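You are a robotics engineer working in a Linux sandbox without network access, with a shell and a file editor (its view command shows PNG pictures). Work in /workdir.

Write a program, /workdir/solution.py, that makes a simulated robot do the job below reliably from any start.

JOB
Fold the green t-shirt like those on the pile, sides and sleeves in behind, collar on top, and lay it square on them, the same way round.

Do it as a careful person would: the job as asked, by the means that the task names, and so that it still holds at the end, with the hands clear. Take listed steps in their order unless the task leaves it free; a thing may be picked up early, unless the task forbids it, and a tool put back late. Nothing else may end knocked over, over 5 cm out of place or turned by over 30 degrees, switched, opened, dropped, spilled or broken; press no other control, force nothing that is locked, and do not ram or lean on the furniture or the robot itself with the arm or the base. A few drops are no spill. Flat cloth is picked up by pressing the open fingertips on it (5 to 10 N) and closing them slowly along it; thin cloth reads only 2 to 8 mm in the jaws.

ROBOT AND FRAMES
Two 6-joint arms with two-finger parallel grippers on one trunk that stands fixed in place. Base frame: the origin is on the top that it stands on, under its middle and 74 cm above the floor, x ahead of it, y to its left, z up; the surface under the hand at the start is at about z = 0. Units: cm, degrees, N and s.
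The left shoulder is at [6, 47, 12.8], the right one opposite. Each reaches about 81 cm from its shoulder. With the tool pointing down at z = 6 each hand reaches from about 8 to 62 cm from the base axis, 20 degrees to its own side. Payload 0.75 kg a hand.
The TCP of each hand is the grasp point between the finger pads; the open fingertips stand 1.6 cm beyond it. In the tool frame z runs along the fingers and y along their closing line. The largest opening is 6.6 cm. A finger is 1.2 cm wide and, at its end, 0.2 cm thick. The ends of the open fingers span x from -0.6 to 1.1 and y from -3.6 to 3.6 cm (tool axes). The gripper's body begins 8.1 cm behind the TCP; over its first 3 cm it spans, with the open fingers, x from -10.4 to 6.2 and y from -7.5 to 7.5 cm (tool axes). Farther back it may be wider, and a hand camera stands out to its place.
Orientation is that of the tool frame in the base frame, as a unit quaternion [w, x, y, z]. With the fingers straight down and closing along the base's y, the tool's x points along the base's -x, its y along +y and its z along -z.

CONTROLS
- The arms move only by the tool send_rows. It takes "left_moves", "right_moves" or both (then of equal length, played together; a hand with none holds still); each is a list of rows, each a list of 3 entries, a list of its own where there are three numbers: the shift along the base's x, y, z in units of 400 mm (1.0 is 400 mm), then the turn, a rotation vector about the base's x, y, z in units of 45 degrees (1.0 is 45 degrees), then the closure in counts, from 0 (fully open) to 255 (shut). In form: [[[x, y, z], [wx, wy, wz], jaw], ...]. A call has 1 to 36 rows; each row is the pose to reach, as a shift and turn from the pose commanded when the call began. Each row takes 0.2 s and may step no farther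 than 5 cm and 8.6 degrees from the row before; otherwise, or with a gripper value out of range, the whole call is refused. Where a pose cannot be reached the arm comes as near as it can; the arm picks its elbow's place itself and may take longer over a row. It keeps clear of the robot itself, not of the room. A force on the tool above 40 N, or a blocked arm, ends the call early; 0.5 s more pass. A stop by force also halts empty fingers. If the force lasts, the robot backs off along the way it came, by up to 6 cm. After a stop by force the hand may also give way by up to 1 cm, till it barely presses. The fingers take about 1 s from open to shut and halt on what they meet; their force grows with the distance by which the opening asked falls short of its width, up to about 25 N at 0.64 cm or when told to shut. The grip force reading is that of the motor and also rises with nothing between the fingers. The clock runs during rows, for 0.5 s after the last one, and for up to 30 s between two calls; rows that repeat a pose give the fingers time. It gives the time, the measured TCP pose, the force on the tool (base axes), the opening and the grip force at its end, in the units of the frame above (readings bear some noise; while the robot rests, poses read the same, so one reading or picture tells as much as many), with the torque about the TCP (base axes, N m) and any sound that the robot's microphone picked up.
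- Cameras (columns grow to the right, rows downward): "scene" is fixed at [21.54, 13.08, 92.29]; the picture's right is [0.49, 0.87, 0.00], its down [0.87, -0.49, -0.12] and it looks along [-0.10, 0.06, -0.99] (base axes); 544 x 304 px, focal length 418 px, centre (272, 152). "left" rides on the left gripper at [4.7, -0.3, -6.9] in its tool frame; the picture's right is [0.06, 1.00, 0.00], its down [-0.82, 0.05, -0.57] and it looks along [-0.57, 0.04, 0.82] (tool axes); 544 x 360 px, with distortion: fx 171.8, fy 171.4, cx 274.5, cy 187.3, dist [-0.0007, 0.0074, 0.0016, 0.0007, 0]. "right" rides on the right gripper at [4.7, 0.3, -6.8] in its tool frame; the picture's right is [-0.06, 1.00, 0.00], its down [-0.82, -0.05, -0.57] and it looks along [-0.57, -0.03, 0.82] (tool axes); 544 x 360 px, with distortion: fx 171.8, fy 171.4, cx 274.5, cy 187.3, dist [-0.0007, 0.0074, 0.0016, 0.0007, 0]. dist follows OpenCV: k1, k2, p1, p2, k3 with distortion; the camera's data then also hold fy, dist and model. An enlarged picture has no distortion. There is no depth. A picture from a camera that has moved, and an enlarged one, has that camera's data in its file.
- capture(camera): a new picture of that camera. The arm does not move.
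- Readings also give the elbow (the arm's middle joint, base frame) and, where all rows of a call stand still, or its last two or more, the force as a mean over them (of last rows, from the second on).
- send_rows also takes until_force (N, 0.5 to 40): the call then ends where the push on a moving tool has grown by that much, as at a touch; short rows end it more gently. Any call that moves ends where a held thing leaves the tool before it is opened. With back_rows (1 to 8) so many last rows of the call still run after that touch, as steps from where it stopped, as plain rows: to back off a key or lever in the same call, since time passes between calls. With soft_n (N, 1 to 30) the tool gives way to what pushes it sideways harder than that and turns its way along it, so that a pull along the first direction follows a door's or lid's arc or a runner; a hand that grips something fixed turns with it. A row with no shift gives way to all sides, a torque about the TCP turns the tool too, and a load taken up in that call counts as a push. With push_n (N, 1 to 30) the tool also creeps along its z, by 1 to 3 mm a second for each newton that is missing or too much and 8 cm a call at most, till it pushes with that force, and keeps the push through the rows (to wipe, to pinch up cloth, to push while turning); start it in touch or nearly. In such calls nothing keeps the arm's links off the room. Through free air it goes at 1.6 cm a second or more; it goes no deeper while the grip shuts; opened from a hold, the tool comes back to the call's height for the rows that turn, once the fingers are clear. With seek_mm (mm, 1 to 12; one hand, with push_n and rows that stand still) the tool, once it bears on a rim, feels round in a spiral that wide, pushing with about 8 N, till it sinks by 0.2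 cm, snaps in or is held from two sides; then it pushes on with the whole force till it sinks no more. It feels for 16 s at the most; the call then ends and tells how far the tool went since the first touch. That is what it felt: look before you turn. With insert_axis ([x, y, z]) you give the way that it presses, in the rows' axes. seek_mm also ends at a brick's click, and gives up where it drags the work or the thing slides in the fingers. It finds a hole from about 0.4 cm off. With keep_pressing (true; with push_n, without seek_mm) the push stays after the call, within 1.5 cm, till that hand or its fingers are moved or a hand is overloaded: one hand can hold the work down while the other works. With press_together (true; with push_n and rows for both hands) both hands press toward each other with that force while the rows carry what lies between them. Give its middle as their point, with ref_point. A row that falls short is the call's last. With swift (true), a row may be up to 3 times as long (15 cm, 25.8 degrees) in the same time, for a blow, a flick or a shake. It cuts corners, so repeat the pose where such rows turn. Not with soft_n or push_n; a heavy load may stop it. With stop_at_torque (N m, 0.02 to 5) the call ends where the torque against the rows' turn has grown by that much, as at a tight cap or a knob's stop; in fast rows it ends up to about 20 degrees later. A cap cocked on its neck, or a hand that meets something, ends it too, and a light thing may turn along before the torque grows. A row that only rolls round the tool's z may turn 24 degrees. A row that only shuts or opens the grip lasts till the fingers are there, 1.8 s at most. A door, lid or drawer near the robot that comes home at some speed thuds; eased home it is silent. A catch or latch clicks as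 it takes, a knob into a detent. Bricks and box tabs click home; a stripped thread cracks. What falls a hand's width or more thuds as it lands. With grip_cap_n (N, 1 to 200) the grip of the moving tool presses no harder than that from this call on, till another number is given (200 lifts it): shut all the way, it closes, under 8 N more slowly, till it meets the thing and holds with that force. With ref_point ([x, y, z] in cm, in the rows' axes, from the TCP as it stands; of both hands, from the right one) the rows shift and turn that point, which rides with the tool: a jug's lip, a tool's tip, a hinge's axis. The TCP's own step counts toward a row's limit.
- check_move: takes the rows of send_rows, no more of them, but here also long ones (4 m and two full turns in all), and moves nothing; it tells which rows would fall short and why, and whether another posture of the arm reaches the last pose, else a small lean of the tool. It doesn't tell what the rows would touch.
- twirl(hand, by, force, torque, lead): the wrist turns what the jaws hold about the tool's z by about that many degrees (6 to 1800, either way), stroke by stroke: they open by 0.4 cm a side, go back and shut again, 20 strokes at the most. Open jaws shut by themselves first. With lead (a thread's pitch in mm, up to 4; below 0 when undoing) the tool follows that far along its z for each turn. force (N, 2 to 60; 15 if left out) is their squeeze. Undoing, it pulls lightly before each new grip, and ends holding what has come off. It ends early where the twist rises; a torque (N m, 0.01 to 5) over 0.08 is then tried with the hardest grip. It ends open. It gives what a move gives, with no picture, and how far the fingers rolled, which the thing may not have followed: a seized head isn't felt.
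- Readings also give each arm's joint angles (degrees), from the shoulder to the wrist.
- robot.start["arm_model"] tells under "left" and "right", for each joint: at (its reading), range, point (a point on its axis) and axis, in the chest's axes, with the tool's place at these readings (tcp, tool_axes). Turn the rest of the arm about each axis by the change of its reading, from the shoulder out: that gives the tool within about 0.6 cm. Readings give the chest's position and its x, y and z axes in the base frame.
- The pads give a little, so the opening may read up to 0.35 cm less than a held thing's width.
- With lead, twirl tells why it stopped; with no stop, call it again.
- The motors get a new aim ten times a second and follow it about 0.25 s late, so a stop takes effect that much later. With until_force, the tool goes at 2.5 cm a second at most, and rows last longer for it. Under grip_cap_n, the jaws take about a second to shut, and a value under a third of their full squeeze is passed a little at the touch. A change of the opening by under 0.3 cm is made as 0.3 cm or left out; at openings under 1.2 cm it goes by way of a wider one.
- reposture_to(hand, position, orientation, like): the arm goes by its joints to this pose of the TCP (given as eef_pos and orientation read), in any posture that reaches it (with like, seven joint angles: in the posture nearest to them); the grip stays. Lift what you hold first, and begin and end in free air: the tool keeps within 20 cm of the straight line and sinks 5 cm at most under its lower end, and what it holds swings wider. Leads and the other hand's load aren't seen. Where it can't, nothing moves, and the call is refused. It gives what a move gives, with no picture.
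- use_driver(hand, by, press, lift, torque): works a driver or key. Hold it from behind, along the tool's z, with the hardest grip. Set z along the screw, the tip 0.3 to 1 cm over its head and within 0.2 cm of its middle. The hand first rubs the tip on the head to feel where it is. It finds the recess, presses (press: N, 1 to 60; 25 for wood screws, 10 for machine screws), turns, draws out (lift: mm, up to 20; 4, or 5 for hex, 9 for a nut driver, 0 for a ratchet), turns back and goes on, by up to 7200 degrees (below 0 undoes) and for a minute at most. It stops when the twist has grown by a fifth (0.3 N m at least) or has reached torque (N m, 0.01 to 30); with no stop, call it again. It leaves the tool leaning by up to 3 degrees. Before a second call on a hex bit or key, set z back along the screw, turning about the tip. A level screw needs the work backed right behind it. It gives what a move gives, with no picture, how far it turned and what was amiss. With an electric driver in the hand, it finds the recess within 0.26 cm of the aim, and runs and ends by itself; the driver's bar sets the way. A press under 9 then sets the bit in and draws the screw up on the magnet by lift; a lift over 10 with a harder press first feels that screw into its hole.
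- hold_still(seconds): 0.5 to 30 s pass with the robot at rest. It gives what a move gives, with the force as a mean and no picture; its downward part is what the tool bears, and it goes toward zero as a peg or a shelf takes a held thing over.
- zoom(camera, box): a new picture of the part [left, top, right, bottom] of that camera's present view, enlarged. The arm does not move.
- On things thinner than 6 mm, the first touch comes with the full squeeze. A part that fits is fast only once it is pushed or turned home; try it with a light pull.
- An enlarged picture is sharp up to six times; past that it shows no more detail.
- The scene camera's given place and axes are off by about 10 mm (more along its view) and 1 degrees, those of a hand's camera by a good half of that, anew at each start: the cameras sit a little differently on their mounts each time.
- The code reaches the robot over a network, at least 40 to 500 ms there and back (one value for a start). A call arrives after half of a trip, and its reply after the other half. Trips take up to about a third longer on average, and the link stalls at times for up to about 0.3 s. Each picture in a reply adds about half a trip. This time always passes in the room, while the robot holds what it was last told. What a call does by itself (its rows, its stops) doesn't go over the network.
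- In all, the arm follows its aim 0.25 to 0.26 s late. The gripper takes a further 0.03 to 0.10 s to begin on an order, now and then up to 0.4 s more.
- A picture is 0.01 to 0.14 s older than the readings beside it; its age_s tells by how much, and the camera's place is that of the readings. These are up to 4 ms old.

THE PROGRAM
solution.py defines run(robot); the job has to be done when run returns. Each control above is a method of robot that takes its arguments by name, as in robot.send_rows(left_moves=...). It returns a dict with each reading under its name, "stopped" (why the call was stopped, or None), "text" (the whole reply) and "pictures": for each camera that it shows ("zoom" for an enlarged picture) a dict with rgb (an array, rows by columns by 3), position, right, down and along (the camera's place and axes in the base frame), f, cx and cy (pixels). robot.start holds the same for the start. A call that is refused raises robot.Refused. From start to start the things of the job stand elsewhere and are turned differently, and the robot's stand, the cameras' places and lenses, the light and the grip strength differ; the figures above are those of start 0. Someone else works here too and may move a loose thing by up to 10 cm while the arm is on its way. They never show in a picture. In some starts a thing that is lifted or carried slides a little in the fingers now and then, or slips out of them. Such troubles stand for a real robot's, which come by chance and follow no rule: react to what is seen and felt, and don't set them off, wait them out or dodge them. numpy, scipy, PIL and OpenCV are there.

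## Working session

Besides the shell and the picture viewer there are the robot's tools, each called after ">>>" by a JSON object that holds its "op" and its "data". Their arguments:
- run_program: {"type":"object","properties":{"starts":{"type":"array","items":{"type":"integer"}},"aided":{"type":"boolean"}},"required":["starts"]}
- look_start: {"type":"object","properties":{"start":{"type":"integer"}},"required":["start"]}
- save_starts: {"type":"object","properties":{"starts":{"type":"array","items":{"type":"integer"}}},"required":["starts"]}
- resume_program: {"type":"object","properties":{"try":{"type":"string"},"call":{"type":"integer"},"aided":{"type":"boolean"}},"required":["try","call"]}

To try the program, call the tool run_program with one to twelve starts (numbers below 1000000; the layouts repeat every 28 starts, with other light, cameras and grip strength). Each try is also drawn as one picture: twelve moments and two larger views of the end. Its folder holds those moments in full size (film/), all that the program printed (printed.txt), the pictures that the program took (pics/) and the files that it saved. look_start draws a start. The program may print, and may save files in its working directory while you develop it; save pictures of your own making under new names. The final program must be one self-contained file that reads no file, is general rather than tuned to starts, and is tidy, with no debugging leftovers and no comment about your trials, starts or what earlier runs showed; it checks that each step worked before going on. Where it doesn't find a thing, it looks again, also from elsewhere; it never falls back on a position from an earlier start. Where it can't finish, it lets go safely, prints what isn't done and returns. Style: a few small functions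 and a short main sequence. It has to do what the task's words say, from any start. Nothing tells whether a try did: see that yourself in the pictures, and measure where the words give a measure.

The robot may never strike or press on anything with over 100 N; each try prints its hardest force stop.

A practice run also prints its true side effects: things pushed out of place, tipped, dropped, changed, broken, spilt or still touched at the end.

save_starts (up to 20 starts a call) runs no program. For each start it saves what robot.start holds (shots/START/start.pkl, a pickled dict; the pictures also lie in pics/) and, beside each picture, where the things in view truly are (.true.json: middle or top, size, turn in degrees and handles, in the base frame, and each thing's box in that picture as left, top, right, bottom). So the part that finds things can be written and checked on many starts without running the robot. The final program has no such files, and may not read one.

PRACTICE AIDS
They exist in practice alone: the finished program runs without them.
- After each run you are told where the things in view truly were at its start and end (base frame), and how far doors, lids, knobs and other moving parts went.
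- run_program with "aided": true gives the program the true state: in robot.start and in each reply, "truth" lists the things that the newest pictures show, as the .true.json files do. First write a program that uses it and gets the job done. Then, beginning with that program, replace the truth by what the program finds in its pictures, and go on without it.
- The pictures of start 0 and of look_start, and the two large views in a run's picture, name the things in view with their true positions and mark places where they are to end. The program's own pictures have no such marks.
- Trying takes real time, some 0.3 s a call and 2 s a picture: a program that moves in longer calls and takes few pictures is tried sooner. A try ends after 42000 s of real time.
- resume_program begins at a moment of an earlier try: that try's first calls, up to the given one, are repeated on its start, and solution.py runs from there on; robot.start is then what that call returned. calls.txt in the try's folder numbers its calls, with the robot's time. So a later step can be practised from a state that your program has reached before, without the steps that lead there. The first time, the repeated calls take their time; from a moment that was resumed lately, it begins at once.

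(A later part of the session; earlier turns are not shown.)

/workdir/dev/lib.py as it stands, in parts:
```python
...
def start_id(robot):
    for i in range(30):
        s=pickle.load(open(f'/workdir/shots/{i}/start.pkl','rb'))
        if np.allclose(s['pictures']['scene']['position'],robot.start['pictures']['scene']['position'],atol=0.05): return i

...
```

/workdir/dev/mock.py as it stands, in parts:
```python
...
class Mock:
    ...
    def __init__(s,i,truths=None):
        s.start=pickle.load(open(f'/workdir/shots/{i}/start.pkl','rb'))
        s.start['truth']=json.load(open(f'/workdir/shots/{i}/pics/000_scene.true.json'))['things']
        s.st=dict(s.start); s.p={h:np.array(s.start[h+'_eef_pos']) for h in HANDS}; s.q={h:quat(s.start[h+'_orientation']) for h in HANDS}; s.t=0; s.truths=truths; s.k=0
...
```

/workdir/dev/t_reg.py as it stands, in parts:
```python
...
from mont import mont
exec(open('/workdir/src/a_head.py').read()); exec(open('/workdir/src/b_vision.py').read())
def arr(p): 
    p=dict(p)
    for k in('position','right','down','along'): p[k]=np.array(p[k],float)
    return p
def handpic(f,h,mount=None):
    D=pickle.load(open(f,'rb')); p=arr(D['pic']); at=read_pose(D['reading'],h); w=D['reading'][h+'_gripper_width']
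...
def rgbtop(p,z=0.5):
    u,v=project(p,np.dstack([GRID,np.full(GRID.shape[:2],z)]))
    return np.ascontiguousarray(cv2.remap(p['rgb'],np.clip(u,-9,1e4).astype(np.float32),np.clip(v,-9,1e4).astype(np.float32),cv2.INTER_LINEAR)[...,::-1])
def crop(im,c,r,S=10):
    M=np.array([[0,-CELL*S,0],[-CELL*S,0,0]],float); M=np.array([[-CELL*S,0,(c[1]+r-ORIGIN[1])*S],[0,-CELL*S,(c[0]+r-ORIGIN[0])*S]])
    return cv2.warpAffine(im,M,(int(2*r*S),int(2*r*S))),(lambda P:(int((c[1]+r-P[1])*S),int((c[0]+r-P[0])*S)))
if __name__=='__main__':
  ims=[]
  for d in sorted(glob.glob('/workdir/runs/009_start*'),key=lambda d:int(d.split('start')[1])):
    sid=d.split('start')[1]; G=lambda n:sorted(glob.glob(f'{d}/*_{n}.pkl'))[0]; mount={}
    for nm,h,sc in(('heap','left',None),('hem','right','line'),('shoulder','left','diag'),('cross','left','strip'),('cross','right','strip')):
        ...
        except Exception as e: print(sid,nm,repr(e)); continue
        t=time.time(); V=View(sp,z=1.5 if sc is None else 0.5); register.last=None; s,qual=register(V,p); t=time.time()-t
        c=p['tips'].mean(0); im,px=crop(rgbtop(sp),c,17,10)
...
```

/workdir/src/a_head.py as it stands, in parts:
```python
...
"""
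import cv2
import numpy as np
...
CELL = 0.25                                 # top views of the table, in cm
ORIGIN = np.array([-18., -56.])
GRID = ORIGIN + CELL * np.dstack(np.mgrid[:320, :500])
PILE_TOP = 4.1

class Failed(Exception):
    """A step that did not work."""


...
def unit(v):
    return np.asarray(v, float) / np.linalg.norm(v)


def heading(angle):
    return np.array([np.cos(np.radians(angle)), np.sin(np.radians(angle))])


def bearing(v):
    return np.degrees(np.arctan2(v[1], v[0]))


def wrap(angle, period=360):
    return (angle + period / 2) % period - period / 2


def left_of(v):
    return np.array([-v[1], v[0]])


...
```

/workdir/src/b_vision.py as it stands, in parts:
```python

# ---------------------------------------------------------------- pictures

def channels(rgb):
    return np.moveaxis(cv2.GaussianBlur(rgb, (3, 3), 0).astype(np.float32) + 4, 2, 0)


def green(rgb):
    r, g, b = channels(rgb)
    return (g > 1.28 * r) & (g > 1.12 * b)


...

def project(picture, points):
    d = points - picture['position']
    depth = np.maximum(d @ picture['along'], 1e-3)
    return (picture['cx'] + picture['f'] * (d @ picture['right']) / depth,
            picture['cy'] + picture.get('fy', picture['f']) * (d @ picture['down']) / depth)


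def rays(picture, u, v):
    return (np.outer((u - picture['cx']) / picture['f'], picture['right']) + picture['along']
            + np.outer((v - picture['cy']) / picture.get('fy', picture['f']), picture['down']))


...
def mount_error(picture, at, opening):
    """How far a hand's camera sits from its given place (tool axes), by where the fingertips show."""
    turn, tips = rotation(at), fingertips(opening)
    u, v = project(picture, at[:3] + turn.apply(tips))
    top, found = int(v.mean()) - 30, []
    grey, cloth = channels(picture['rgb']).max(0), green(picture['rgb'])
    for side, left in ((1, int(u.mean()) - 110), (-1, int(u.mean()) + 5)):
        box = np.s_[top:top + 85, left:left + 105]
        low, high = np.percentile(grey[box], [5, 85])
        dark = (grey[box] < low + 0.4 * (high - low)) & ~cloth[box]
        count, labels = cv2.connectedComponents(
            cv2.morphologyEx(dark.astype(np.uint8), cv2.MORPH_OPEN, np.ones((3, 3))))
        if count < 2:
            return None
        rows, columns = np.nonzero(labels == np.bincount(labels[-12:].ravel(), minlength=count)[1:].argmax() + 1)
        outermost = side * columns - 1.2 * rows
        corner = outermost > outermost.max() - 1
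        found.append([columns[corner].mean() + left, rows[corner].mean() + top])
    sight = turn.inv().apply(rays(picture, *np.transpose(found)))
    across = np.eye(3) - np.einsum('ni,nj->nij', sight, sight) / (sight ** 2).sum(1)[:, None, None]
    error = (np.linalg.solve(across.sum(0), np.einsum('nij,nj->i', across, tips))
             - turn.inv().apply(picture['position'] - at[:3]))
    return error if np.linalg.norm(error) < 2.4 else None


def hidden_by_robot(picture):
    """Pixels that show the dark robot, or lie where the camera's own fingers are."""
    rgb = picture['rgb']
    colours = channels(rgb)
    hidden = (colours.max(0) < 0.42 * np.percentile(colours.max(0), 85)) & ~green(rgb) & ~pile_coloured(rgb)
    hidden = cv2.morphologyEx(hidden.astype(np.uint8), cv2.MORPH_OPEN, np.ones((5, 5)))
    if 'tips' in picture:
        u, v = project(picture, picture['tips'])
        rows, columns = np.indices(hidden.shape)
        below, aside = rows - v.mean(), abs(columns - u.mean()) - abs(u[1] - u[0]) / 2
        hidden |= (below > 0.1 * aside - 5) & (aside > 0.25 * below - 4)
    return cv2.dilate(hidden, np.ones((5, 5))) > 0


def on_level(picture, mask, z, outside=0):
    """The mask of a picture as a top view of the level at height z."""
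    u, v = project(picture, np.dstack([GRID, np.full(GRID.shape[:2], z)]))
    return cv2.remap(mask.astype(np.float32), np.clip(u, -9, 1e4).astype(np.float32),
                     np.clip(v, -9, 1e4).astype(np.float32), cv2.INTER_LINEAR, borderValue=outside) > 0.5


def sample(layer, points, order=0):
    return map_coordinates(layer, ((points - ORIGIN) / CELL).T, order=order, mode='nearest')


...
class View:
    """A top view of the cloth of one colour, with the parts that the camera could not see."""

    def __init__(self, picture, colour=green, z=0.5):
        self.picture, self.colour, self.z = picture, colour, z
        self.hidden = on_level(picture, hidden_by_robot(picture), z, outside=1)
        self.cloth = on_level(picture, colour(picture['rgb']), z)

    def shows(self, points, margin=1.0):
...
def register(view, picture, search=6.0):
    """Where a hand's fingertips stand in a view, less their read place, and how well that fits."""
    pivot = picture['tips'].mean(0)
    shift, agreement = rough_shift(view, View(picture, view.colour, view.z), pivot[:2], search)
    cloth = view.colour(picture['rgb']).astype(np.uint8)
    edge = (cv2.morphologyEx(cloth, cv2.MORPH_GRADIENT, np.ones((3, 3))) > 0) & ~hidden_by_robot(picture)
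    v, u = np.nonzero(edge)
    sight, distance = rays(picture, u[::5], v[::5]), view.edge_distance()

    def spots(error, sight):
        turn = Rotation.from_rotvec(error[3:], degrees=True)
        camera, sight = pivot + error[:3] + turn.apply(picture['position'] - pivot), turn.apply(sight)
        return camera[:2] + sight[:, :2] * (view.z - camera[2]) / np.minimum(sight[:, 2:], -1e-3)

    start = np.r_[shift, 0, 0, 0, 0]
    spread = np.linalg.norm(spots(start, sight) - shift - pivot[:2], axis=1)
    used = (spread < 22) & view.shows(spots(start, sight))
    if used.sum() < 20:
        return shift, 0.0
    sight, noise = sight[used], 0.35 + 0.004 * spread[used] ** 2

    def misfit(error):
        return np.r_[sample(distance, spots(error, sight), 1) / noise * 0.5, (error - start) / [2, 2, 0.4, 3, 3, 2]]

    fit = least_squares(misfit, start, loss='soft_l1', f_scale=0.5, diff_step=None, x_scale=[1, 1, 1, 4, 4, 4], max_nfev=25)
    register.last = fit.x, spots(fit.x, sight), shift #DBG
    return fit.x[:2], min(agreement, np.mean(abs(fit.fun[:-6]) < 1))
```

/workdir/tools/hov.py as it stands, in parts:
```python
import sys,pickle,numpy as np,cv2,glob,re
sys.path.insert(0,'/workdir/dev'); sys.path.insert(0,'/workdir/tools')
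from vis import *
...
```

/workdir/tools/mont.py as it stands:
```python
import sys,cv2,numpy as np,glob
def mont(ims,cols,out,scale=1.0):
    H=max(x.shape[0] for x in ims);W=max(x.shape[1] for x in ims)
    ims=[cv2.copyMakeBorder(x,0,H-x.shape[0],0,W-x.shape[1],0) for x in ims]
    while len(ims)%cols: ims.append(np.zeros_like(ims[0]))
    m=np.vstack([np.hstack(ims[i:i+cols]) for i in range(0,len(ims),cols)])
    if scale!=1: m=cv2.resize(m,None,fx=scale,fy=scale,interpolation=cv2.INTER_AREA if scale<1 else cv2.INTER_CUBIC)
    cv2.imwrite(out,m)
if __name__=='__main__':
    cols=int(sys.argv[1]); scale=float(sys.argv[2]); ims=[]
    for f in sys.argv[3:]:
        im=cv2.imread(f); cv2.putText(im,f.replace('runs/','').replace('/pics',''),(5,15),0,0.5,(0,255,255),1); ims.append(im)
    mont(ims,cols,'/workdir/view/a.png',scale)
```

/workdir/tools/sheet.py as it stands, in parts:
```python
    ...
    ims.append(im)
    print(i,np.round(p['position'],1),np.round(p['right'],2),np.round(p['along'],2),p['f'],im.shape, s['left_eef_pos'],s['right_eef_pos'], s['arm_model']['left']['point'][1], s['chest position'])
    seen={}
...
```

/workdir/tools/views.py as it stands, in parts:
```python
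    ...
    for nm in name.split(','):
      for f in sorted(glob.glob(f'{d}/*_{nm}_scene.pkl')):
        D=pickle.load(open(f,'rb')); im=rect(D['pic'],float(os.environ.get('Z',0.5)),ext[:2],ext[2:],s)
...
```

View /workdir/view/a.png

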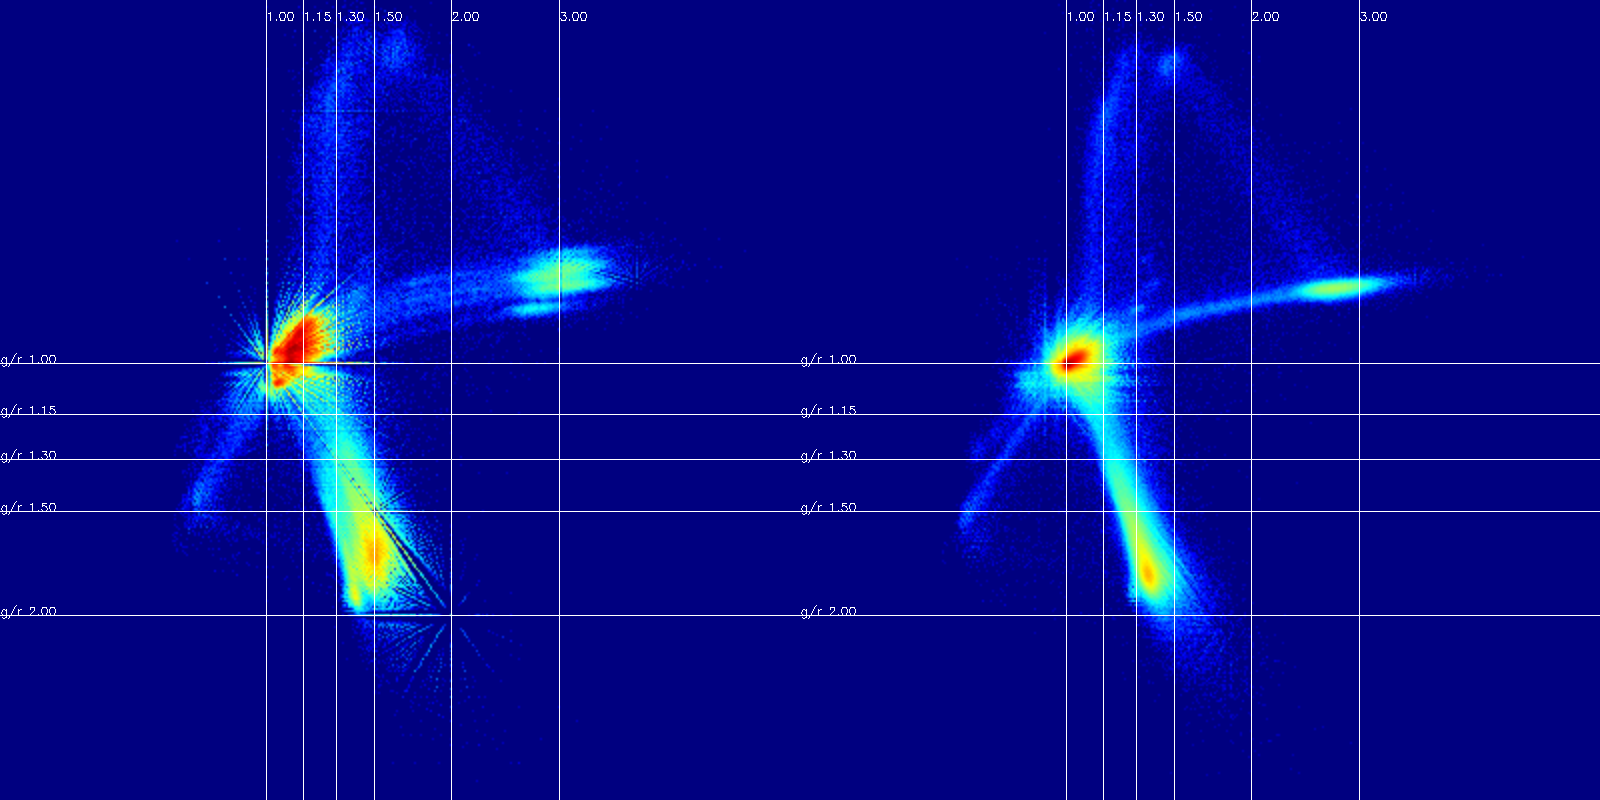

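```bash
cd /workdir; python3 - <<'E'
s=open('src/b_vision.py').read()
a=s.index('def channels'); b=s.index('def project')
s=s[:a]+'''def colour_masks(rgb):
    """The shirt, the pile, the print's red roof and the dark robot, with the table taken as white."""
    colours = cv2.GaussianBlur(rgb, (3, 3), 0).astype(np.float32) + 6
    palest = colours.min(2)
    white = np.median(colours[palest >= np.percentile(palest[::4, ::4], 92)], 0)
    r, g, b = cv2.split(colours / white)
    shirt, pile = (g > 1.17 * r) & (g > 1.05 * b), (r > 1.5 * b) & (r > g)
    light = np.maximum(r, g)
    return dict(shirt=shirt, pile=pile, roof=(r > 1.7 * g) & (r > 1.7 * b), light=light,
                dark=(light < 0.4) & ~shirt & ~pile)


'''+s[b:]
s=s.replace("""    grey, cloth = channels(picture['rgb']).max(0), green(picture['rgb'])
""","""    grey, cloth = picture['light'], picture['shirt']
""")
a=s.index('def hidden_by_robot'); b=s.index('def on_level')
s=s[:a]+'''def hidden_by_robot(picture):
    """Pixels that show the dark robot, or lie where the camera's own fingers are."""
    width = 21 if 'tips' in picture else 5
    hidden = cv2.morphologyEx(picture['dark'].astype(np.uint8), cv2.MORPH_OPEN, np.ones((width, width)))
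    if 'tips' in picture:
        u, v = project(picture, picture['tips'])
        rows, columns = np.indices(hidden.shape)
        below, aside = rows - v.mean(), abs(columns - u.mean()) - abs(u[1] - u[0]) / 2
        hidden |= (below > 0.1 * aside - 5) & (aside > 0.25 * below - 4)
    return cv2.dilate(hidden, np.ones((5, 5))) > 0


'''+s[b:]
s=s.replace("""    def __init__(self, picture, colour=green, z=0.5):
        self.picture, self.colour, self.z = picture, colour, z
        self.hidden = on_level(picture, hidden_by_robot(picture), z, outside=1)
        self.cloth = on_level(picture, colour(picture['rgb']), z)
""","""    def __init__(self, picture, thing='shirt', z=0.5):
        self.picture, self.thing, self.z = picture, thing, z
        self.pixels = project(picture, np.dstack([GRID, np.full(GRID.shape[:2], z)]))
        self.hidden = self.layer(hidden_by_robot(picture), outside=1)
        self.cloth = self.layer(picture[thing])

    def layer(self, mask, outside=0):
        u, v = (np.clip(c, -9, 1e4).astype(np.float32) for c in self.pixels)
        return cv2.remap(mask.astype(np.float32), u, v, cv2.INTER_LINEAR, borderValue=outside) > 0.5
""")
a=s.index('def on_level'); b=s.index('def sample'); s=s[:a]+s[b:]
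s=s.replace("View(picture, view.colour, view.z)","View(picture, view.thing, view.z)").replace("view.colour(picture['rgb']).astype","picture[view.thing].astype")
a=s.index('    def misfit(error)')
s=s[:a]+'''    def misfit(error):
        off = sample(distance, spots(error, sight), 1) / noise
        return np.r_[off / np.sqrt(1 + off ** 2) * 0.7, (error - start) / [2, 2, 0.4, 3, 3, 2]]

    fit = least_squares(misfit, start, x_scale=[1, 1, 1, 4, 4, 4], max_nfev=25)
    register.last = fit.x, spots(fit.x, sight), shift #DBG
    return fit.x[:2], min(agreement, np.mean(abs(fit.fun[:-6]) < 0.6))

'''
open('src/b_vision.py','w').write(s)
s=open('dev/t_reg.py').read()
s=s.replace("    return p\ndef handpic","    p.update(colour_masks(p['rgb']))\n    return p\ndef handpic")
open('dev/t_reg.py','w').write(s)
E
python3 dev/t_reg.py 1,2,4,6,22 | awk '{print}' | grep -v -E "^(5|14|19) "
```

```text
1 heap l rough [-1.5  -1.25] fit [-2.5 -1.4 -0.3 -0.8  0.   0.1] q 0.5 t 0.09
1 hem r rough [-2.   0.5] fit [-2.1  0.9 -0.2  0.4  0.5 -0.4] q 0.98 t 0.06
1 shoulder l rough [-3.25 -2.5 ] fit [-3.3 -2.1 -1.3  0.3 -0.2 -0.7] q 0.88 t 0.07
1 cross l rough [-2.25 -1.25] fit [-1.9 -0.1 -0.4 -0.3  2.7 -0.1] q 0.91 t 0.06
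1 cross r rough [-2.25 -0.5 ] fit [-2.1 -0.3 -0.2 -0.3  0.2 -0.4] q 0.95 t 0.05
2 heap l rough [-1.   -0.25] fit [-1.5 -0.3  0.3  0.9 -0.  -1.2] q 0.9 t 0.06
2 hem r rough [-1.   -0.25] fit [-1.  -0.2 -0.1 -0.9 -0.2  0.7] q 0.98 t 0.06
2 shoulder l rough [-1.5  -0.75] fit [-1.6 -0.8 -0.2 -0.1 -0.1 -0.1] q 0.96 t 0.05
2 cross l rough [-2.  -0.5] fit [-1.4 -0.3 -0.5 -0.7  2.2 -0.3] q 0.93 t 0.07
2 cross r rough [-1.25 -3.5 ] fit [-0.7 -2.  -0.7 -3.5 -0.1 -0.1] q 0.92 t 0.07
3 heap l rough [1.75 0.5 ] fit [ 1.7  0.5  0.1  0.1  0.1 -0.1] q 0.96 t 0.04
3 hem r rough [0.75 1.25] fit [ 0.9  1.  -0.   2.4  0.5 -0.8] q 0.96 t 0.05
3 shoulder l rough [ 1.5 -0.5] fit [ 1.3 -0.3 -0.5  0.4 -0.9  1.7] q 0.91 t 0.06
3 cross l rough [0.5  2.25] fit [ 0.9  1.1 -0.3 -2.3  0.8  0.2] q 0.9 t 0.07
3 cross r rough [ 0.75 -0.75] fit [ 1.3  0.2 -1.  -0.1 -0.7 -1. ] q 0.91 t 0.07
4 heap l rough [-2.25 -1.25] fit [-2.3 -1.2 -0.4 -0.5  0.4  0.1] q 0.92 t 0.06
4 hem r rough [-1.75  0.5 ] fit [-1.7  0.5 -0.2  0.2  0.2  0.1] q 0.98 t 0.05
4 shoulder l rough [-2.75 -3.75] fit [-2.8 -3.6 -0.5  0.3 -0.  -0.1] q 0.9 t 0.05
4 cross l rough [-3.   -1.25] fit [-3.  -1.3 -0.  -0.5  0.2 -0.1] q 0.89 t 0.06
4 cross r rough [-2.25 -2.5 ] fit [-2.2 -2.6 -0.2 -3.7 -0.3  0.9] q 0.92 t 0.04
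6 heap l rough [ 2. -1.] fit [ 1.9 -1.1  0.  -0.  -0.1 -0.2] q 0.95 t 0.04
6 hem r rough [0.25 0.75] fit [ 0.2  0.7  0.1 -0.7 -0.1  0.4] q 0.96 t 0.06
6 shoulder l rough [ 1.5 -1.5] fit [ 1.4 -1.2 -0.5  0.4 -0.3  0.9] q 0.91 t 0.06
6 cross l rough [ 2.25 -1.25] fit [ 2.4 -1.9 -0.3  0.5  0.1  0.1] q 0.77 t 0.05
6 cross r rough [ 0.25 -0.75] fit [ 0.5  0.1 -0.7 -3.5 -0.3  0.2] q 0.86 t 0.06
7 heap l rough [0.  1.5] fit [ 0.1  1.4  0.2 -0.4  0.3 -0.5] q 0.9 t 0.05
7 hem r rough [0.5 1.5] fit [ 0.5  1.6 -0.1  0.2  0.1 -0.1] q 0.98 t 0.05
7 shoulder l rough [1. 1.] fit [ 0.9  1.3  0.3 -0.   0.7  2.2] q 0.92 t 0.07
7 cross l rough [ 0.  -2.5] fit [ 0.5 -1.6 -0.3 -0.1  1.4  3.4] q 0.85 t 0.06
7 cross r rough [0.25 0.5 ] fit [ 0.5  0.9 -0.3 -0.3  0.1 -0.2] q 0.95 t 0.07
9 heap l rough [ 0.5 -2. ] fit [ 0.6 -1.9  0.4  0.1 -0.5 -0.8] q 0.96 t 0.05
9 hem r rough [ 1.5 -3. ] fit [ 1.5 -3.1 -0.   0.1  0.2 -0.1] q 0.93 t 0.05
9 shoulder l rough [ 1.5 -2.5] fit [ 1.5 -2.5 -0.   0.  -0.2  0.2] q 0.92 t 0.05
9 cross l rough [ 0.75 -2.25] fit [ 0.9 -2.1  0.  -0.1 -0.3 -0.1] q 0.9 t 0.05
9 cross r rough [ 1.25 -4.25] fit [ 0.9 -2.5  0.3  0.6  0.3 -0.7] q 0.93 t 0.06
16 heap l rough [1.  3.5] fit [ 0.9  3.5  0.2  0.   0.5 -0.6] q 0.9 t 0.06
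16 hem r rough [0.5  2.25] fit [ 0.3  2.9 -0.3 -0.1 -0.3 -0.1] q 0.97 t 0.05
16 shoulder l rough [0.75 3.  ] fit [ 0.1  3.3 -0.4 -0.4 -0.6 -2. ] q 0.86 t 0.06
16 cross l rough [1.  1.5] fit [ 1.3  3.2 -0.4  0.4  0.2  0.5] q 0.68 t 0.06
16 cross r rough [0.25 1.25] fit [ 0.4  2.7  0.1 -3.4 -0.1  0.5] q 0.86 t 0.06
22 heap l rough [-2.   0.5] fit [-1.9  0.1 -0.2 -0.8  0.2  0.9] q 0.94 t 0.04
22 hem r rough [-1.   0.5] fit [-1.   0.4  0.   0.9  0.3 -1. ] q 0.98 t 0.04
22 shoulder l rough [-0.75 -1.5 ] fit [-0.8 -1.7  0.1  0.2 -0.1  1.6] q 0.91 t 0.05
22 cross l rough [-2.25  1.5 ] fit [-1.6  2.4 -0.4 -4.6  0.6  4. ] q 0.76 t 0.05
22 cross r rough [-1.   -1.75] fit [-0.6 -2.4 -0.5 -0.1  0.1 -0.6] q 0.95 t 0.04
```

View /workdir/view/a.png

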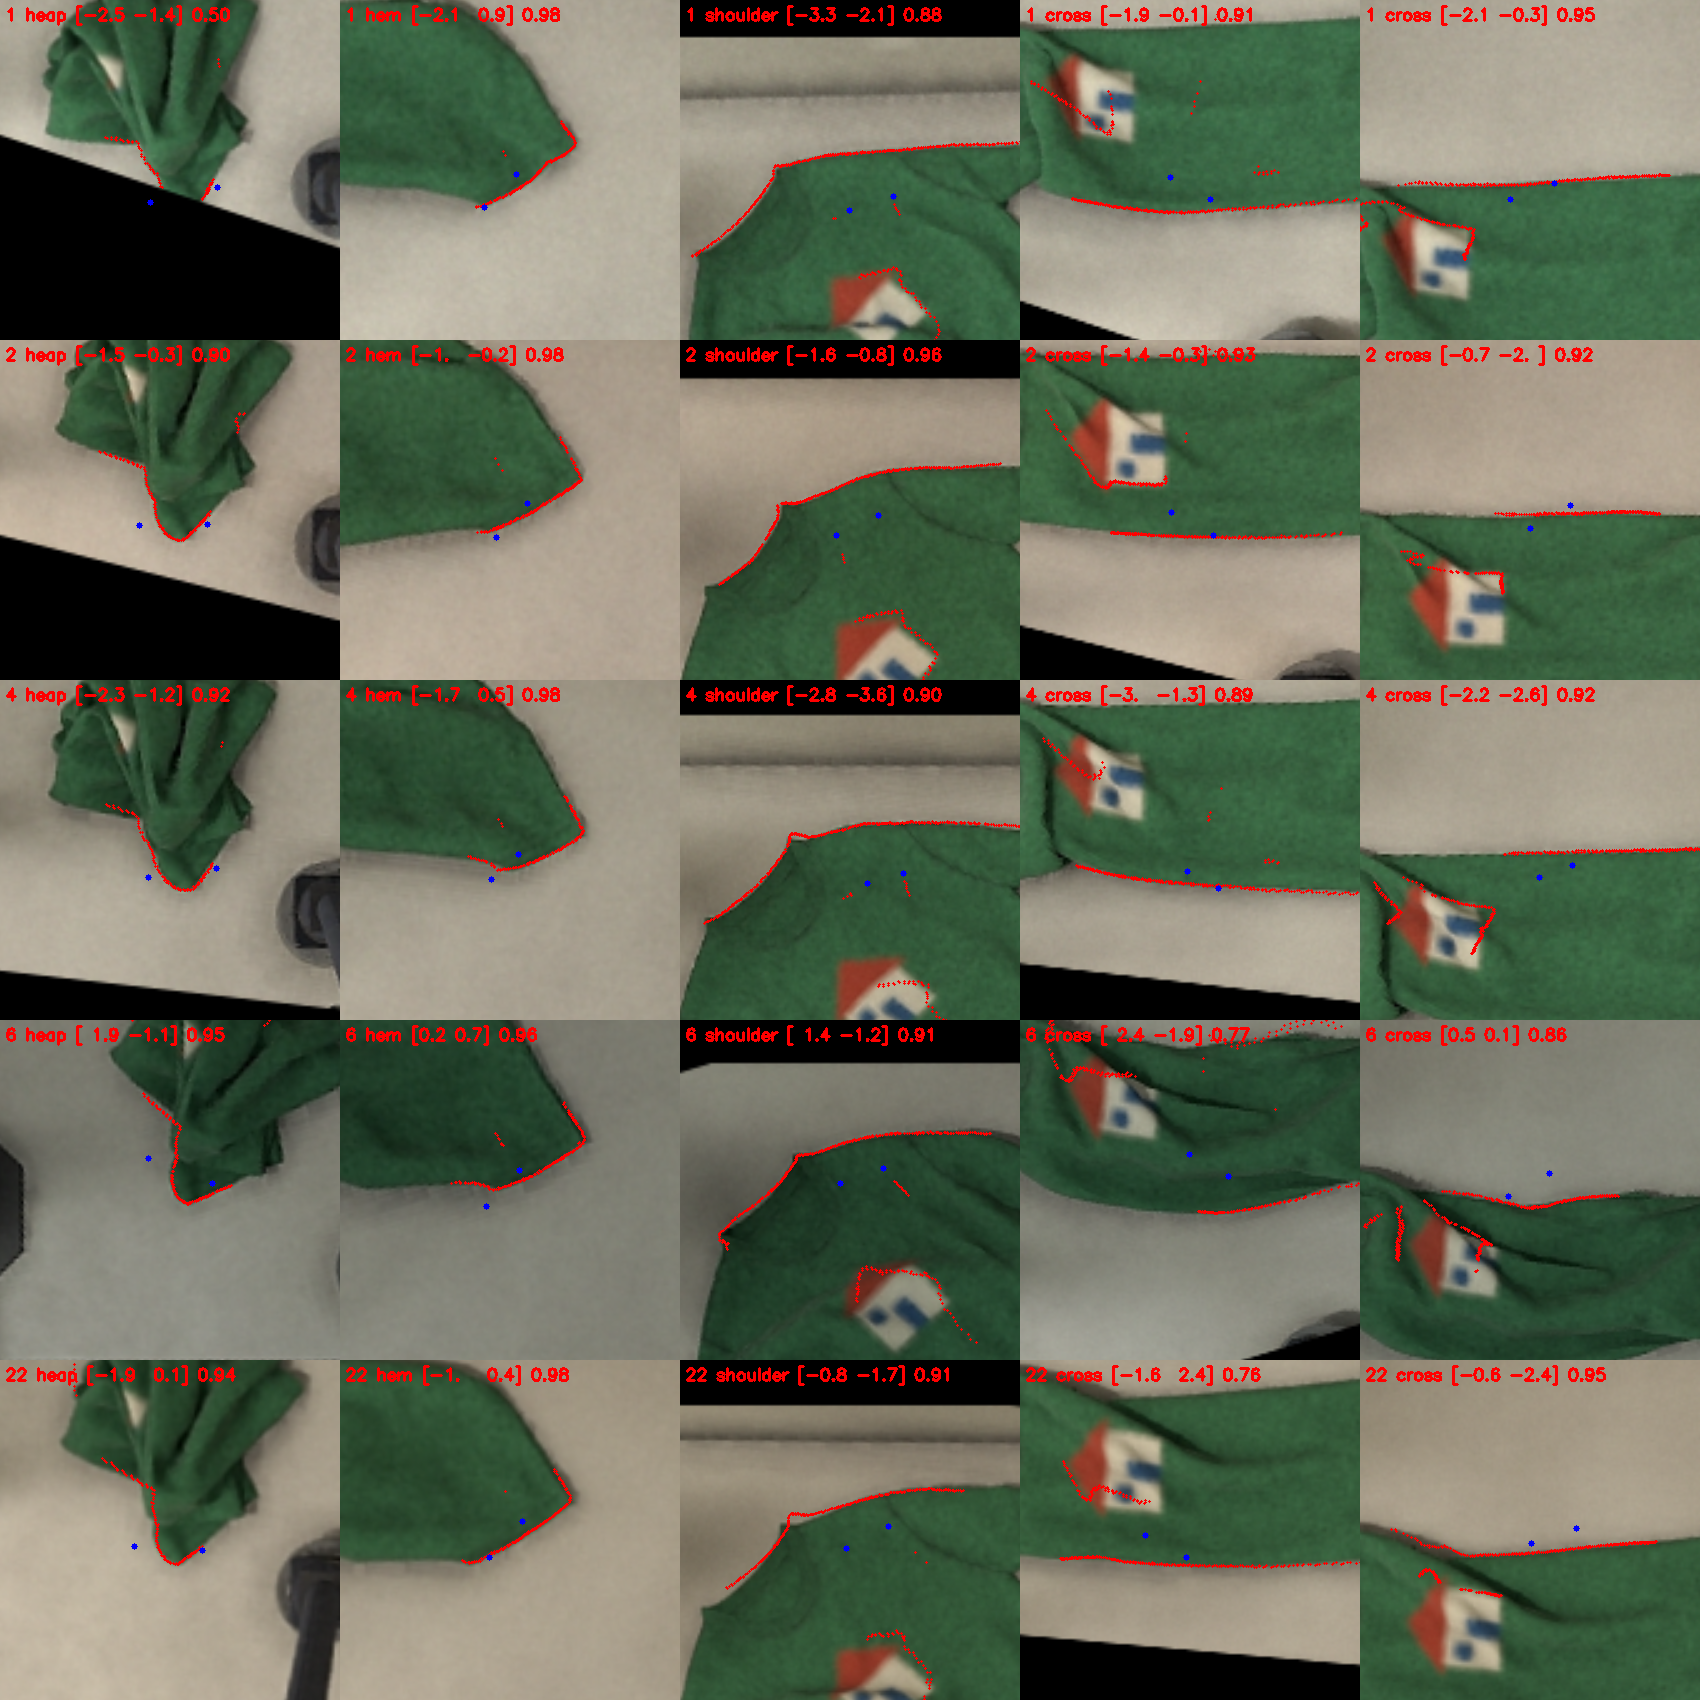

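```bash
cd /workdir; python3 - <<'E'
s=open('src/b_vision.py').read()
a=s.index('def sample')
s=s[:a]+'''def sample(layer, points):
    return map_coordinates(layer.astype(float), ((points - ORIGIN) / CELL).T, order=1, mode='nearest')


def clearance(mask):
    """The distance of each cell from the nearest one outside the mask."""
    return cv2.distanceTransform(mask.astype(np.uint8), cv2.DIST_L2, 5) * CELL


def largest_patch(mask):
    """The largest patch of a mask, with its holes filled."""
    contours, _ = cv2.findContours(mask.astype(np.uint8), cv2.RETR_EXTERNAL, cv2.CHAIN_APPROX_NONE)
    patch = np.zeros(mask.shape, np.uint8)
    return cv2.drawContours(patch, sorted(contours, key=cv2.contourArea)[-1:], -1, 1, -1) > 0


class View:
    """A top view of the shirt or the pile, with the parts that the camera could not see."""

    def __init__(self, picture, thing='shirt', z=0.5):
        self.picture, self.thing, self.z = picture, thing, z
        self.pixels = project(picture, np.dstack([GRID, np.full(GRID.shape[:2], z)]))
        self.hidden = self.layer(hidden_by_robot(picture), outside=1)
        self.coloured = self.layer(picture[thing])
        self.patch = largest_patch(self.coloured | self.layer(picture['roof']) & (clearance(~self.coloured) < 3))
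        self.offsets = []

    def layer(self, mask, outside=0):
        u, v = (np.clip(c, -9, 1e4).astype(np.float32) for c in self.pixels)
        return cv2.remap(mask.astype(np.float32), u, v, cv2.INTER_LINEAR, borderValue=outside) > 0.5

    def outline(self):
        """Evenly spaced points round the cloth, anticlockwise."""
        if self.patch.sum() * CELL ** 2 < 60:
            raise Failed(f'the {self.thing} is not in view')
        contours, _ = cv2.findContours(self.patch.astype(np.uint8), cv2.RETR_EXTERNAL, cv2.CHAIN_APPROX_NONE)
        points = ORIGIN + CELL * contours[0][:, 0, ::-1]
        points = sum(np.roll(points, k, 0) for k in range(-2, 3)) / 5
        way = np.r_[0, np.cumsum(np.linalg.norm(np.diff(points, axis=0), axis=1))]
        return np.column_stack([np.interp(np.arange(0, way[-1], CELL), way, c) for c in points.T])

    def require(self, points, share=0.9):
        """Fails unless most of these points lie clear of everything hidden."""
        if np.mean(sample(clearance(~self.hidden), points) > 0.8) < share:
            raise Hidden(f'the {self.thing} is partly hidden')

    def expected_offset(self, hand, xy):
        """What to take from a place in this view to get the hand's reading there."""
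        weights = [(1 if h == hand else 0.3) / (np.sum((at - xy) ** 2) + 100) for h, at, _ in self.offsets]
        return np.average([o for _, _, o in self.offsets], 0, weights) if weights else np.zeros(2)


def rough_offset(view, close, centre, expected, search):
    """The shift, up to search cm from the expected one, that lays a close view best on a wider one."""
    reach, half = int(search / CELL), int(14 / CELL)
    unsure = view.hidden | (clearance(view.coloured | ~view.patch) < 2) & (clearance(view.patch) > 1)
    wide = np.where(unsure, 0, np.where(view.patch, 1, -1))
    near = np.where(close.hidden, 0, np.where(close.coloured, 1, -1)) * np.exp(-((GRID - centre) ** 2).sum(2) / 98)

    def cut(layer, middle, size):
        i, j = np.round((middle - ORIGIN) / CELL).astype(int) + 2 * size
        return np.pad(layer, 2 * size)[i - size:i + size, j - size:j + size].astype(np.float32)

    near = cut(near, centre, half)
    score = cv2.matchTemplate(cut(wide, centre + expected, half + reach), near, cv2.TM_CCORR) / max(abs(near).sum(), 1)
    shifts = CELL * (np.dstack(np.indices(score.shape)) - reach)
    best = np.unravel_index(np.argmax(score - 0.25 * (shifts ** 2).sum(2) / search ** 2), score.shape)
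    return expected + shifts[best]


def register(view, picture, expected, search):
    """The place of a hand's fingertips in a view less their read place, and the share of edges that agree."""
    pivot = picture['tips'].mean(0)
    close = View(picture, view.thing, view.z)
    start = np.r_[rough_offset(view, close, pivot[:2], expected, search), 0, 0, 0, 0]
    cloth = cv2.medianBlur(picture[view.thing].astype(np.uint8), 5)
    v, u = np.nonzero((cv2.morphologyEx(cloth, cv2.MORPH_GRADIENT, np.ones((3, 3))) > 0) & ~hidden_by_robot(picture))
    sight = rays(picture, u[::5], v[::5])
    distance = cv2.GaussianBlur(clearance(~view.patch) - clearance(view.patch) + CELL * (view.patch - 0.5), (0, 0), 1)

    def spots(error):
        turn = Rotation.from_rotvec(error[3:], degrees=True)
        camera, turned = pivot + error[:3] + turn.apply(picture['position'] - pivot), turn.apply(sight)
        return camera[:2] + turned[:, :2] * (view.z - camera[2]) / np.minimum(turned[:, 2:], -1e-3)

    def misfit(error):
        off = sample(distance, spots(error)) / (0.35 + 0.005 * spread ** 2)
        return np.r_[0.5 * off / np.sqrt(1 + off ** 2), (error - start) / [1, 1, 0.4, 2.5, 2.5, 1.5]]

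    spread = np.linalg.norm(spots(start) - start[:2] - pivot[:2], axis=1)
    used = (spread < 20) & (sample(clearance(~view.hidden), spots(start)) > 1) & (sample(distance, spots(start)) > -2.5)
    if used.sum() < 20:
        return start[:2], 0.0
    sight, spread = sight[used], spread[used]
    fit = least_squares(misfit, start, x_scale=[1, 1, 1, 4, 4, 4], max_nfev=20)
    register.last = fit.x, spots(fit.x), start[:2] #DBG
    return fit.x[:2], np.mean(abs(fit.fun[:-6]) < 0.42)

'''
open('src/b_vision.py','w').write(s)
s=open('src/a_head.py').read()
s=s.replace('''    """A step that did not work."""
''','''    """A step did not work."""


class Hidden(Failed):
    """A picture does not show what is wanted."""
''')
open('src/a_head.py','w').write(s)
s=open('dev/t_reg.py').read()
s=s.replace("s,qual=register(V,p)","V.offsets=offs; s,qual=register(V,p,V.expected_offset(h,p['tips'].mean(0)[:2]),4 if offs else 8); offs.append((h,p['tips'].mean(0)[:2],s))").replace("; mount={}","; mount={}; offs=[]")
open('dev/t_reg.py','w').write(s)
E
cat > src/c_find.py <<'E'

# ---------------------------------------------------------------- places on the cloth

def stretch(outline, index, first, last):
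    """The part of an outline from first to last cm beyond one of its points."""
    steps = np.arange(round(first / CELL), round(last / CELL), 1 if last > first else -1)
    return outline[(index + steps) % len(outline)]


def fit_line(points):
    """The middle and direction of a row of points, and how far they stray from straight."""
    middle = points.mean(0)
    direction = np.linalg.svd(points - middle, full_matrices=False)[2][0]
    direction *= np.sign(direction @ (points[-1] - points[0]))
    return middle, direction, abs((points - middle) @ left_of(direction)).max()


def find_tip(view, towards=180):
    """The point of the heap that sticks out farthest on one side, and the way it points."""
    outline, middle = view.outline(), GRID[view.patch].mean(0)
    view.require(outline, 0.7)
    out = outline - middle
    index = np.argmax(np.linalg.norm(out, axis=1) * (abs(wrap(bearing(out.T) - towards)) < 50))
    view.require(stretch(outline, index, -4, 4))
    return outline[index], unit(out[index])


def find_hem(view, sleeve):
    """The hem's corner, farthest from the held sleeve, and the hem's direction from there."""
    outline = view.outline()
    length = (outline - sleeve) @ heading(-90) - 0.1 * abs(outline[:, 0] - sleeve[0])
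    index = np.argmax(length)
    view.require(stretch(outline, index, -10, 10))
    middle, along, crooked = fit_line(stretch(outline, index, -1, -7.5))
    side_middle, side, _ = fit_line(stretch(outline, index, 1, 6))
    angle = wrap(bearing(along) - bearing(side))
    find_hem.last = length[index], angle, crooked, bearing(along) #DBG
    if length[index] < 49.5 or not 70 < angle < 118 or crooked > 0.6:
        raise Failed('the hem does not lie flat')
    return middle + along * ((side_middle - middle) @ left_of(side)) / (along @ left_of(side)), along


def find_print(view):
    """The middle of the printed house and the direction of its roof, which points to the collar."""
    house = largest_patch(view.patch & ~view.coloured | view.patch & view.layer(view.picture['roof']))
    roof = house & view.layer(view.picture['roof'])
    if roof.sum() * CELL ** 2 < 3 or (house & ~roof).sum() * CELL ** 2 < 12:
        raise Failed(f'the print on the {view.thing} does not show')
    return GRID[house].mean(0), unit(GRID[roof].mean(0) - GRID[house & ~roof].mean(0))


def find_shoulder(view):
    """Where the collar meets the shoulder seam on the wearer's left, and the seam's direction."""
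    outline = view.outline()
    house, up = find_print(view)
    guess = house + 15.5 * up - 5.8 * left_of(up)
    span = int(2 / CELL)
    before, after = outline - np.roll(outline, span, 0), np.roll(outline, -span, 0) - outline
    score = wrap(bearing(after.T) - bearing(before.T)) - np.sum((outline - guess) ** 2, 1)
    index = np.argmax(score)
    view.require(stretch(outline, index, -10, 10))
    middle, along, crooked = fit_line(stretch(outline, index, -1.5, -9.5))
    neck = fit_line(stretch(outline, index, 1, 10))[1]
    find_shoulder.last = score[index], wrap(bearing(along) - bearing(up)), crooked, wrap(bearing(neck) - bearing(up)),np.linalg.norm(outline[index]-guess) #DBG
    if score[index] < 20 or crooked > 0.8 or abs(wrap(bearing(neck) - bearing(up) - 90)) > 30:
        raise Failed('the shoulder does not lie flat')
    return middle + along * ((outline[index] - middle) @ along), along


def find_oblong(view, up):
    """The middle, lengthwise direction, length and width of a folded garment, and how well it fills them."""
    outline = view.outline()
    view.require(outline, 0.93)
    cells = GRID[view.patch]
    for _ in range(3):
        along, across = outline @ up, outline @ left_of(up)
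        ends, sides = np.percentile(cells @ up, [0.3, 99.7]), np.percentile(cells @ left_of(up), [0.3, 99.7])
        mid_length, mid_width = abs(along - ends.mean()) < 0.4 * np.ptp(ends), abs(across - sides.mean()) < 0.4 * np.ptp(sides)
        edges = [mid_length & (across < sides.mean()), mid_length & (across > sides.mean())]
        slope = np.mean([np.polyfit(along[edge], across[edge], 1)[0] for edge in edges])
        up = unit(up + slope * left_of(up))
    along, across = outline @ up, outline @ left_of(up)
    sides = [np.median(across[edge]) for edge in edges]
    ends = [np.percentile(along[mid_width & (along < along.mean())], 30),
            np.percentile(along[mid_width & (along > along.mean())], 85)]
    middle = np.mean(ends) * up + np.mean(sides) * left_of(up)
    beyond = np.maximum(abs((outline - middle) @ up) - np.ptp(ends) / 2, abs((outline - middle) @ left_of(up)) - np.ptp(sides) / 2)
    return Oblong(middle, up, np.ptp(ends), np.ptp(sides), beyond.max())


def find_folded(view):
    return find_oblong(view, find_print(view)[1])

E
sed -i 's/^import cv2/from collections import namedtuple\n\nimport cv2/; s/^PILE_TOP = 4.1/PILE_TOP = 4.1\n\nOblong = namedtuple("Oblong", "middle up length width sticks_out")/' src/a_head.py
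cat > dev/t_find.py <<'E'
import sys,json; sys.path.insert(0,'/workdir/dev')
exec(open('/workdir/dev/t_reg.py').read().split("if __name__")[0]); exec(open('/workdir/src/c_find.py').read())
what=sys.argv[1]; runs=sys.argv[2].split(','); ims=[]
def items(nm):
    for r in runs:
        for d in sorted(glob.glob(f'/workdir/runs/{r}_start*'),key=lambda d:int(d.split('start')[1])):
            for f in sorted(glob.glob(f'{d}/*_{nm}_scene.pkl')): yield d.split('/')[-1].replace('_start','/'),pickle.load(open(f,'rb'))
def box(im,px,o):
    c=[o.middle+a*o.length/2*o.up+b*o.width/2*left_of(o.up) for a,b in((1,1),(1,-1),(-1,-1),(-1,1))]
    cv2.polylines(im,[np.array([px(p) for p in c])],True,(0,0,255),1); cv2.line(im,px(o.middle),px(o.middle+8*o.up),(0,0,255),1)
if what in('heap','pile'):
    for i in range(30):
        p=arr(pickle.load(open(f'/workdir/shots/{i}/start.pkl','rb'))['pictures']['scene']); T=json.load(open(f'/workdir/shots/{i}/pics/000_scene.true.json'))['things']
        V=View(p,'shirt',1.5) if what=='heap' else View(p,'pile',3.5)
        im,px=crop(rgbtop(p,V.z),GRID[V.patch].mean(0),20,7); msg=''
        try:
            if what=='heap': t,d=find_tip(V); cv2.line(im,px(t),px(t-2.5*d),(0,0,255),2)
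            else:
                o=find_folded(V); box(im,px,o); y=[t for t in T if 'folded' in t['name']][-1]
                print(i,y['name'],(o.middle-y['centre'][:2]).round(1),round(wrap(bearing(o.up)-y['yaw']-90),1),round(o.length,1),round(o.width,1),round(o.sticks_out,1),round(wrap(bearing(find_print(V)[1])-bearing(o.up))))
        except Failed as e: msg=str(e)
        cv2.putText(im,f'{i} {msg}',(5,20),0,.5,(0,0,255),1); ims.append(im)
else:
  for name,D in items(what):
    p=arr(D['pic']); V=View(p); msg=''
    c={'line':(36,18),'diag':(40,25),'strip':(28,12)}[what]; im,px=crop(rgbtop(p),c,26,6.2); find_hem.last=find_shoulder.last=()
    try:
        if what=='line': t,d=find_hem(V,np.array(D['reading']['left_eef_pos'][:2])); cv2.line(im,px(t),px(t+7*d),(0,0,255),2)
        if what=='diag': t,d=find_shoulder(V); cv2.line(im,px(t),px(t+7*d),(0,0,255),2)
        if what=='strip': o=find_folded(V); box(im,px,o); msg=str(np.round([o.length,o.width,o.sticks_out],1))
    except Failed as e: msg=str(e)
    cv2.putText(im,f'{name} {msg}',(5,20),0,.5,(0,0,255),1); cv2.putText(im,' '.join('%.1f'%x for x in find_hem.last+find_shoulder.last),(5,40),0,.5,(255,0,0),1); ims.append(im)
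mont(ims,6,sys.argv[3] if len(sys.argv)>3 else '/workdir/view/a.png')
E
python3 dev/t_reg.py 1,2,4,6,22 | grep -v -E "^(5|14|19) "; ls runs/008_start2; python3 dev/t_find.py line 008,009
```

```text
1 heap l rough [-1.5  -1.25] fit [-2.4 -1.4 -0.2 -1.   1.1  0.2] q 1.0 t 0.08
1 hem r rough [-1.90205643  0.08803698] fit [-1.9  0.7 -0.2  1.   0.8 -0.1] q 1.0 t 0.08
1 shoulder l rough [-3.41745111 -1.57962861] fit [-3.3 -2.5 -0.5  0.7  0.9 -0.5] q 1.0 t 0.07
1 cross l rough [-2.13997996 -1.04826167] fit [-2.2 -0.7 -0.  -0.4  0.3  0.1] q 1.0 t 0.07
1 cross r rough [-2.10118621 -0.28543327] fit [-2.2 -0.2 -0.1  0.3  0.4 -0.4] q 0.98 t 0.08
2 heap l rough [-1.25 -0.25] fit [-1.5 -0.4  0.2  1.  -0.7 -0.7] q 1.0 t 0.07
2 hem r rough [-0.97490813 -0.10171885] fit [-1.1 -0.2 -0.  -0.9 -0.4  0.5] q 1.0 t 0.07
2 shoulder l rough [-1.52714858 -0.7482005 ] fit [-1.5 -0.9 -0.1 -0.2  0.1 -0. ] q 1.0 t 0.06
2 cross l rough [-2.1127148  -1.14247092] fit [-1.9 -1.1  0.  -0.1 -0.1  0.1] q 1.0 t 0.07
2 cross r rough [-1.7112185  -0.80702203] fit [-1.6 -0.7 -0.  -2.8 -0.1  0.9] q 1.0 t 0.08
3 heap l rough [1.75 0.5 ] fit [ 1.7  0.5  0.1 -0.  -0.  -0. ] q 1.0 t 0.06
3 hem r rough [0.97053218 0.77623785] fit [ 1.   1.  -0.1  1.8  0.9 -0.7] q 1.0 t 0.07
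3 shoulder l rough [ 1.62954915 -0.28002955] fit [ 1.3 -0.5 -0.  -0.1 -0.2  1.1] q 1.0 t 0.06
3 cross l rough [0.70507106 0.50163381] fit [ 0.9  0.3 -0.2 -2.2  1.4  0.8] q 1.0 t 0.07
3 cross r rough [0.769342   0.74767073] fit [ 0.8  0.9 -0.3  0.7  0.2 -0.8] q 0.99 t 0.07
4 heap l rough [-2.25 -1.25] fit [-2.3 -1.2 -0.3 -1.3  1.   0.2] q 1.0 t 0.08
4 hem r rough [-1.83578908  0.00438191] fit [-1.8  0.4 -0.1  0.4  0.3  0.3] q 1.0 t 0.08
4 shoulder l rough [-3.08446739 -2.01955268] fit [-2.9 -3.2 -0.3 -0.2  0.5  0.5] q 1.0 t 0.07
4 cross l rough [-2.94762427 -1.1486162 ] fit [-3.  -1.6 -0.  -0.9 -0.   0.2] q 0.99 t 0.07
4 cross r rough [-2.30082301 -1.25523581] fit [-2.3 -1.2 -0.  -2.6  0.1  1. ] q 0.99 t 0.08
6 heap l rough [ 1.75 -1.  ] fit [ 1.9 -1.1  0.2  0.2  0.  -0.5] q 1.0 t 0.08
6 hem r rough [ 0.91473312 -0.06441818] fit [ 0.2  0.7 -0.  -0.9 -0.1  0.7] q 1.0 t 0.07
6 shoulder l rough [ 1.66845699 -1.31064191] fit [ 1.4 -1.3  0.  -0.1 -0.2  0.8] q 1.0 t 0.06
6 cross l rough [ 2.42086391 -1.17734002] fit [ 2.3 -1.  -0.1  0.7  1.   0.3] q 0.99 t 0.07
6 cross r rough [0.30377506 0.29681935] fit [ 0.2  0.7 -0.1 -0.4  0.4  0.3] q 0.95 t 0.07
7 heap l rough [0.  1.5] fit [ 0.   1.4  0.2  0.1 -0.  -0.5] q 0.92 t 0.07
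7 hem r rough [0.54806488 1.43460097] fit [ 0.5  1.6 -0.   0.3  0.3 -0.1] q 1.0 t 0.06
7 shoulder l rough [0.97181897 1.01878999] fit [ 0.9  1.3 -0.1  0.1  0.1  2.3] q 1.0 t 0.07
7 cross l rough [0.50413677 0.71455605] fit [ 0.8  1.  -0.2 -1.7  2.9  1.1] q 0.98 t 0.08
7 cross r rough [0.27234221 1.28340526] fit [ 0.3  1.8  0.   0.4  0.4 -0. ] q 1.0 t 0.07
9 heap l rough [ 0.5 -2. ] fit [ 0.6 -2.   0.2  0.3 -1.2 -0.6] q 1.0 t 0.08
9 hem r rough [ 1.55295923 -2.98240842] fit [ 1.5 -3.1 -0.   0.1  0.1 -0.1] q 1.0 t 0.06
9 shoulder l rough [ 1.51023583 -2.49646229] fit [ 1.5 -2.5 -0.  -0.3 -0.4  0.4] q 1.0 t 0.07
9 cross l rough [ 0.79738528 -2.69636918] fit [ 0.9 -2.3  0.  -0.3  0.3  0.1] q 1.0 t 0.08
9 cross r rough [ 1.1760056  -3.64871046] fit [ 1.2 -3.6 -0.   0.9  0.1 -0.3] q 1.0 t 0.08
16 heap l rough [1.  3.5] fit [ 0.9  3.5  0.1  0.2  0.1 -0.5] q 0.96 t 0.08
16 hem r rough [0.4023279 2.7685841] fit [ 0.4  2.9 -0.3 -0.4  0.2 -0.3] q 1.0 t 0.08
16 shoulder l rough [0.6119251  3.42891059] fit [ 0.1  3.5 -0.1 -1.8 -1.3 -1.6] q 0.9 t 0.08
16 cross l rough [1.06425689 3.30750232] fit [ 1.2  3.5 -0.1  0.8  0.6  0.2] q 0.99 t 0.09
16 cross r rough [0.46270481 2.82787505] fit [ 0.6  2.8 -0.  -2.   0.1  0.9] q 1.0 t 0.08
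22 heap l rough [-2.    0.25] fit [-1.8  0.1 -0.1 -0.7  1.1  0.9] q 0.99 t 0.08
22 hem r rough [-0.84897692  0.37762156] fit [-0.9  0.3 -0.   1.2  0.7 -0.8] q 1.0 t 0.06
22 shoulder l rough [-0.88726787 -1.27728482] fit [-0.8 -1.5  0.1  0.1 -0.2  2.6] q 1.0 t 0.07
22 cross l rough [-1.90800579 -0.096046  ] fit [-1.9  0.6 -0.2 -5.  -0.1  3.4] q 1.0 t 0.08
22 cross r rough [-1.02506532 -0.29671257] fit [-1.1 -0.5 -0.1  0.8  0.1 -0.6] q 1.0 t 0.07
002_heap_hover_left.pkl
007_line_scene.pkl
009_hem_hover_right.pkl
015_diag_scene.pkl
017_sleeve_hover_right.pkl
023_spread_scene.pkl
025_hems_hover_left.pkl
027_hems_hover_right.pkl
031_hemhang0_scene.pkl
033_hemlaid0_scene.pkl
035_hemhang1_scene.pkl
037_hemlaid1_scene.pkl
042_crossed_scene.pkl
044_sleeves_hover_left.pkl
046_sleeves_hover_right.pkl
053_sleevel_scene.pkl
058_sleever_scene.pkl
060_carry_hover_left.pkl
062_carry_hover_right.pkl
066_hanging_scene.pkl
068_overpile_scene.pkl
070_placed_scene.pkl
076_end_scene.pkl
calls.txt
film
film.png
log.txt
pics
printed.txt
solution.py
```

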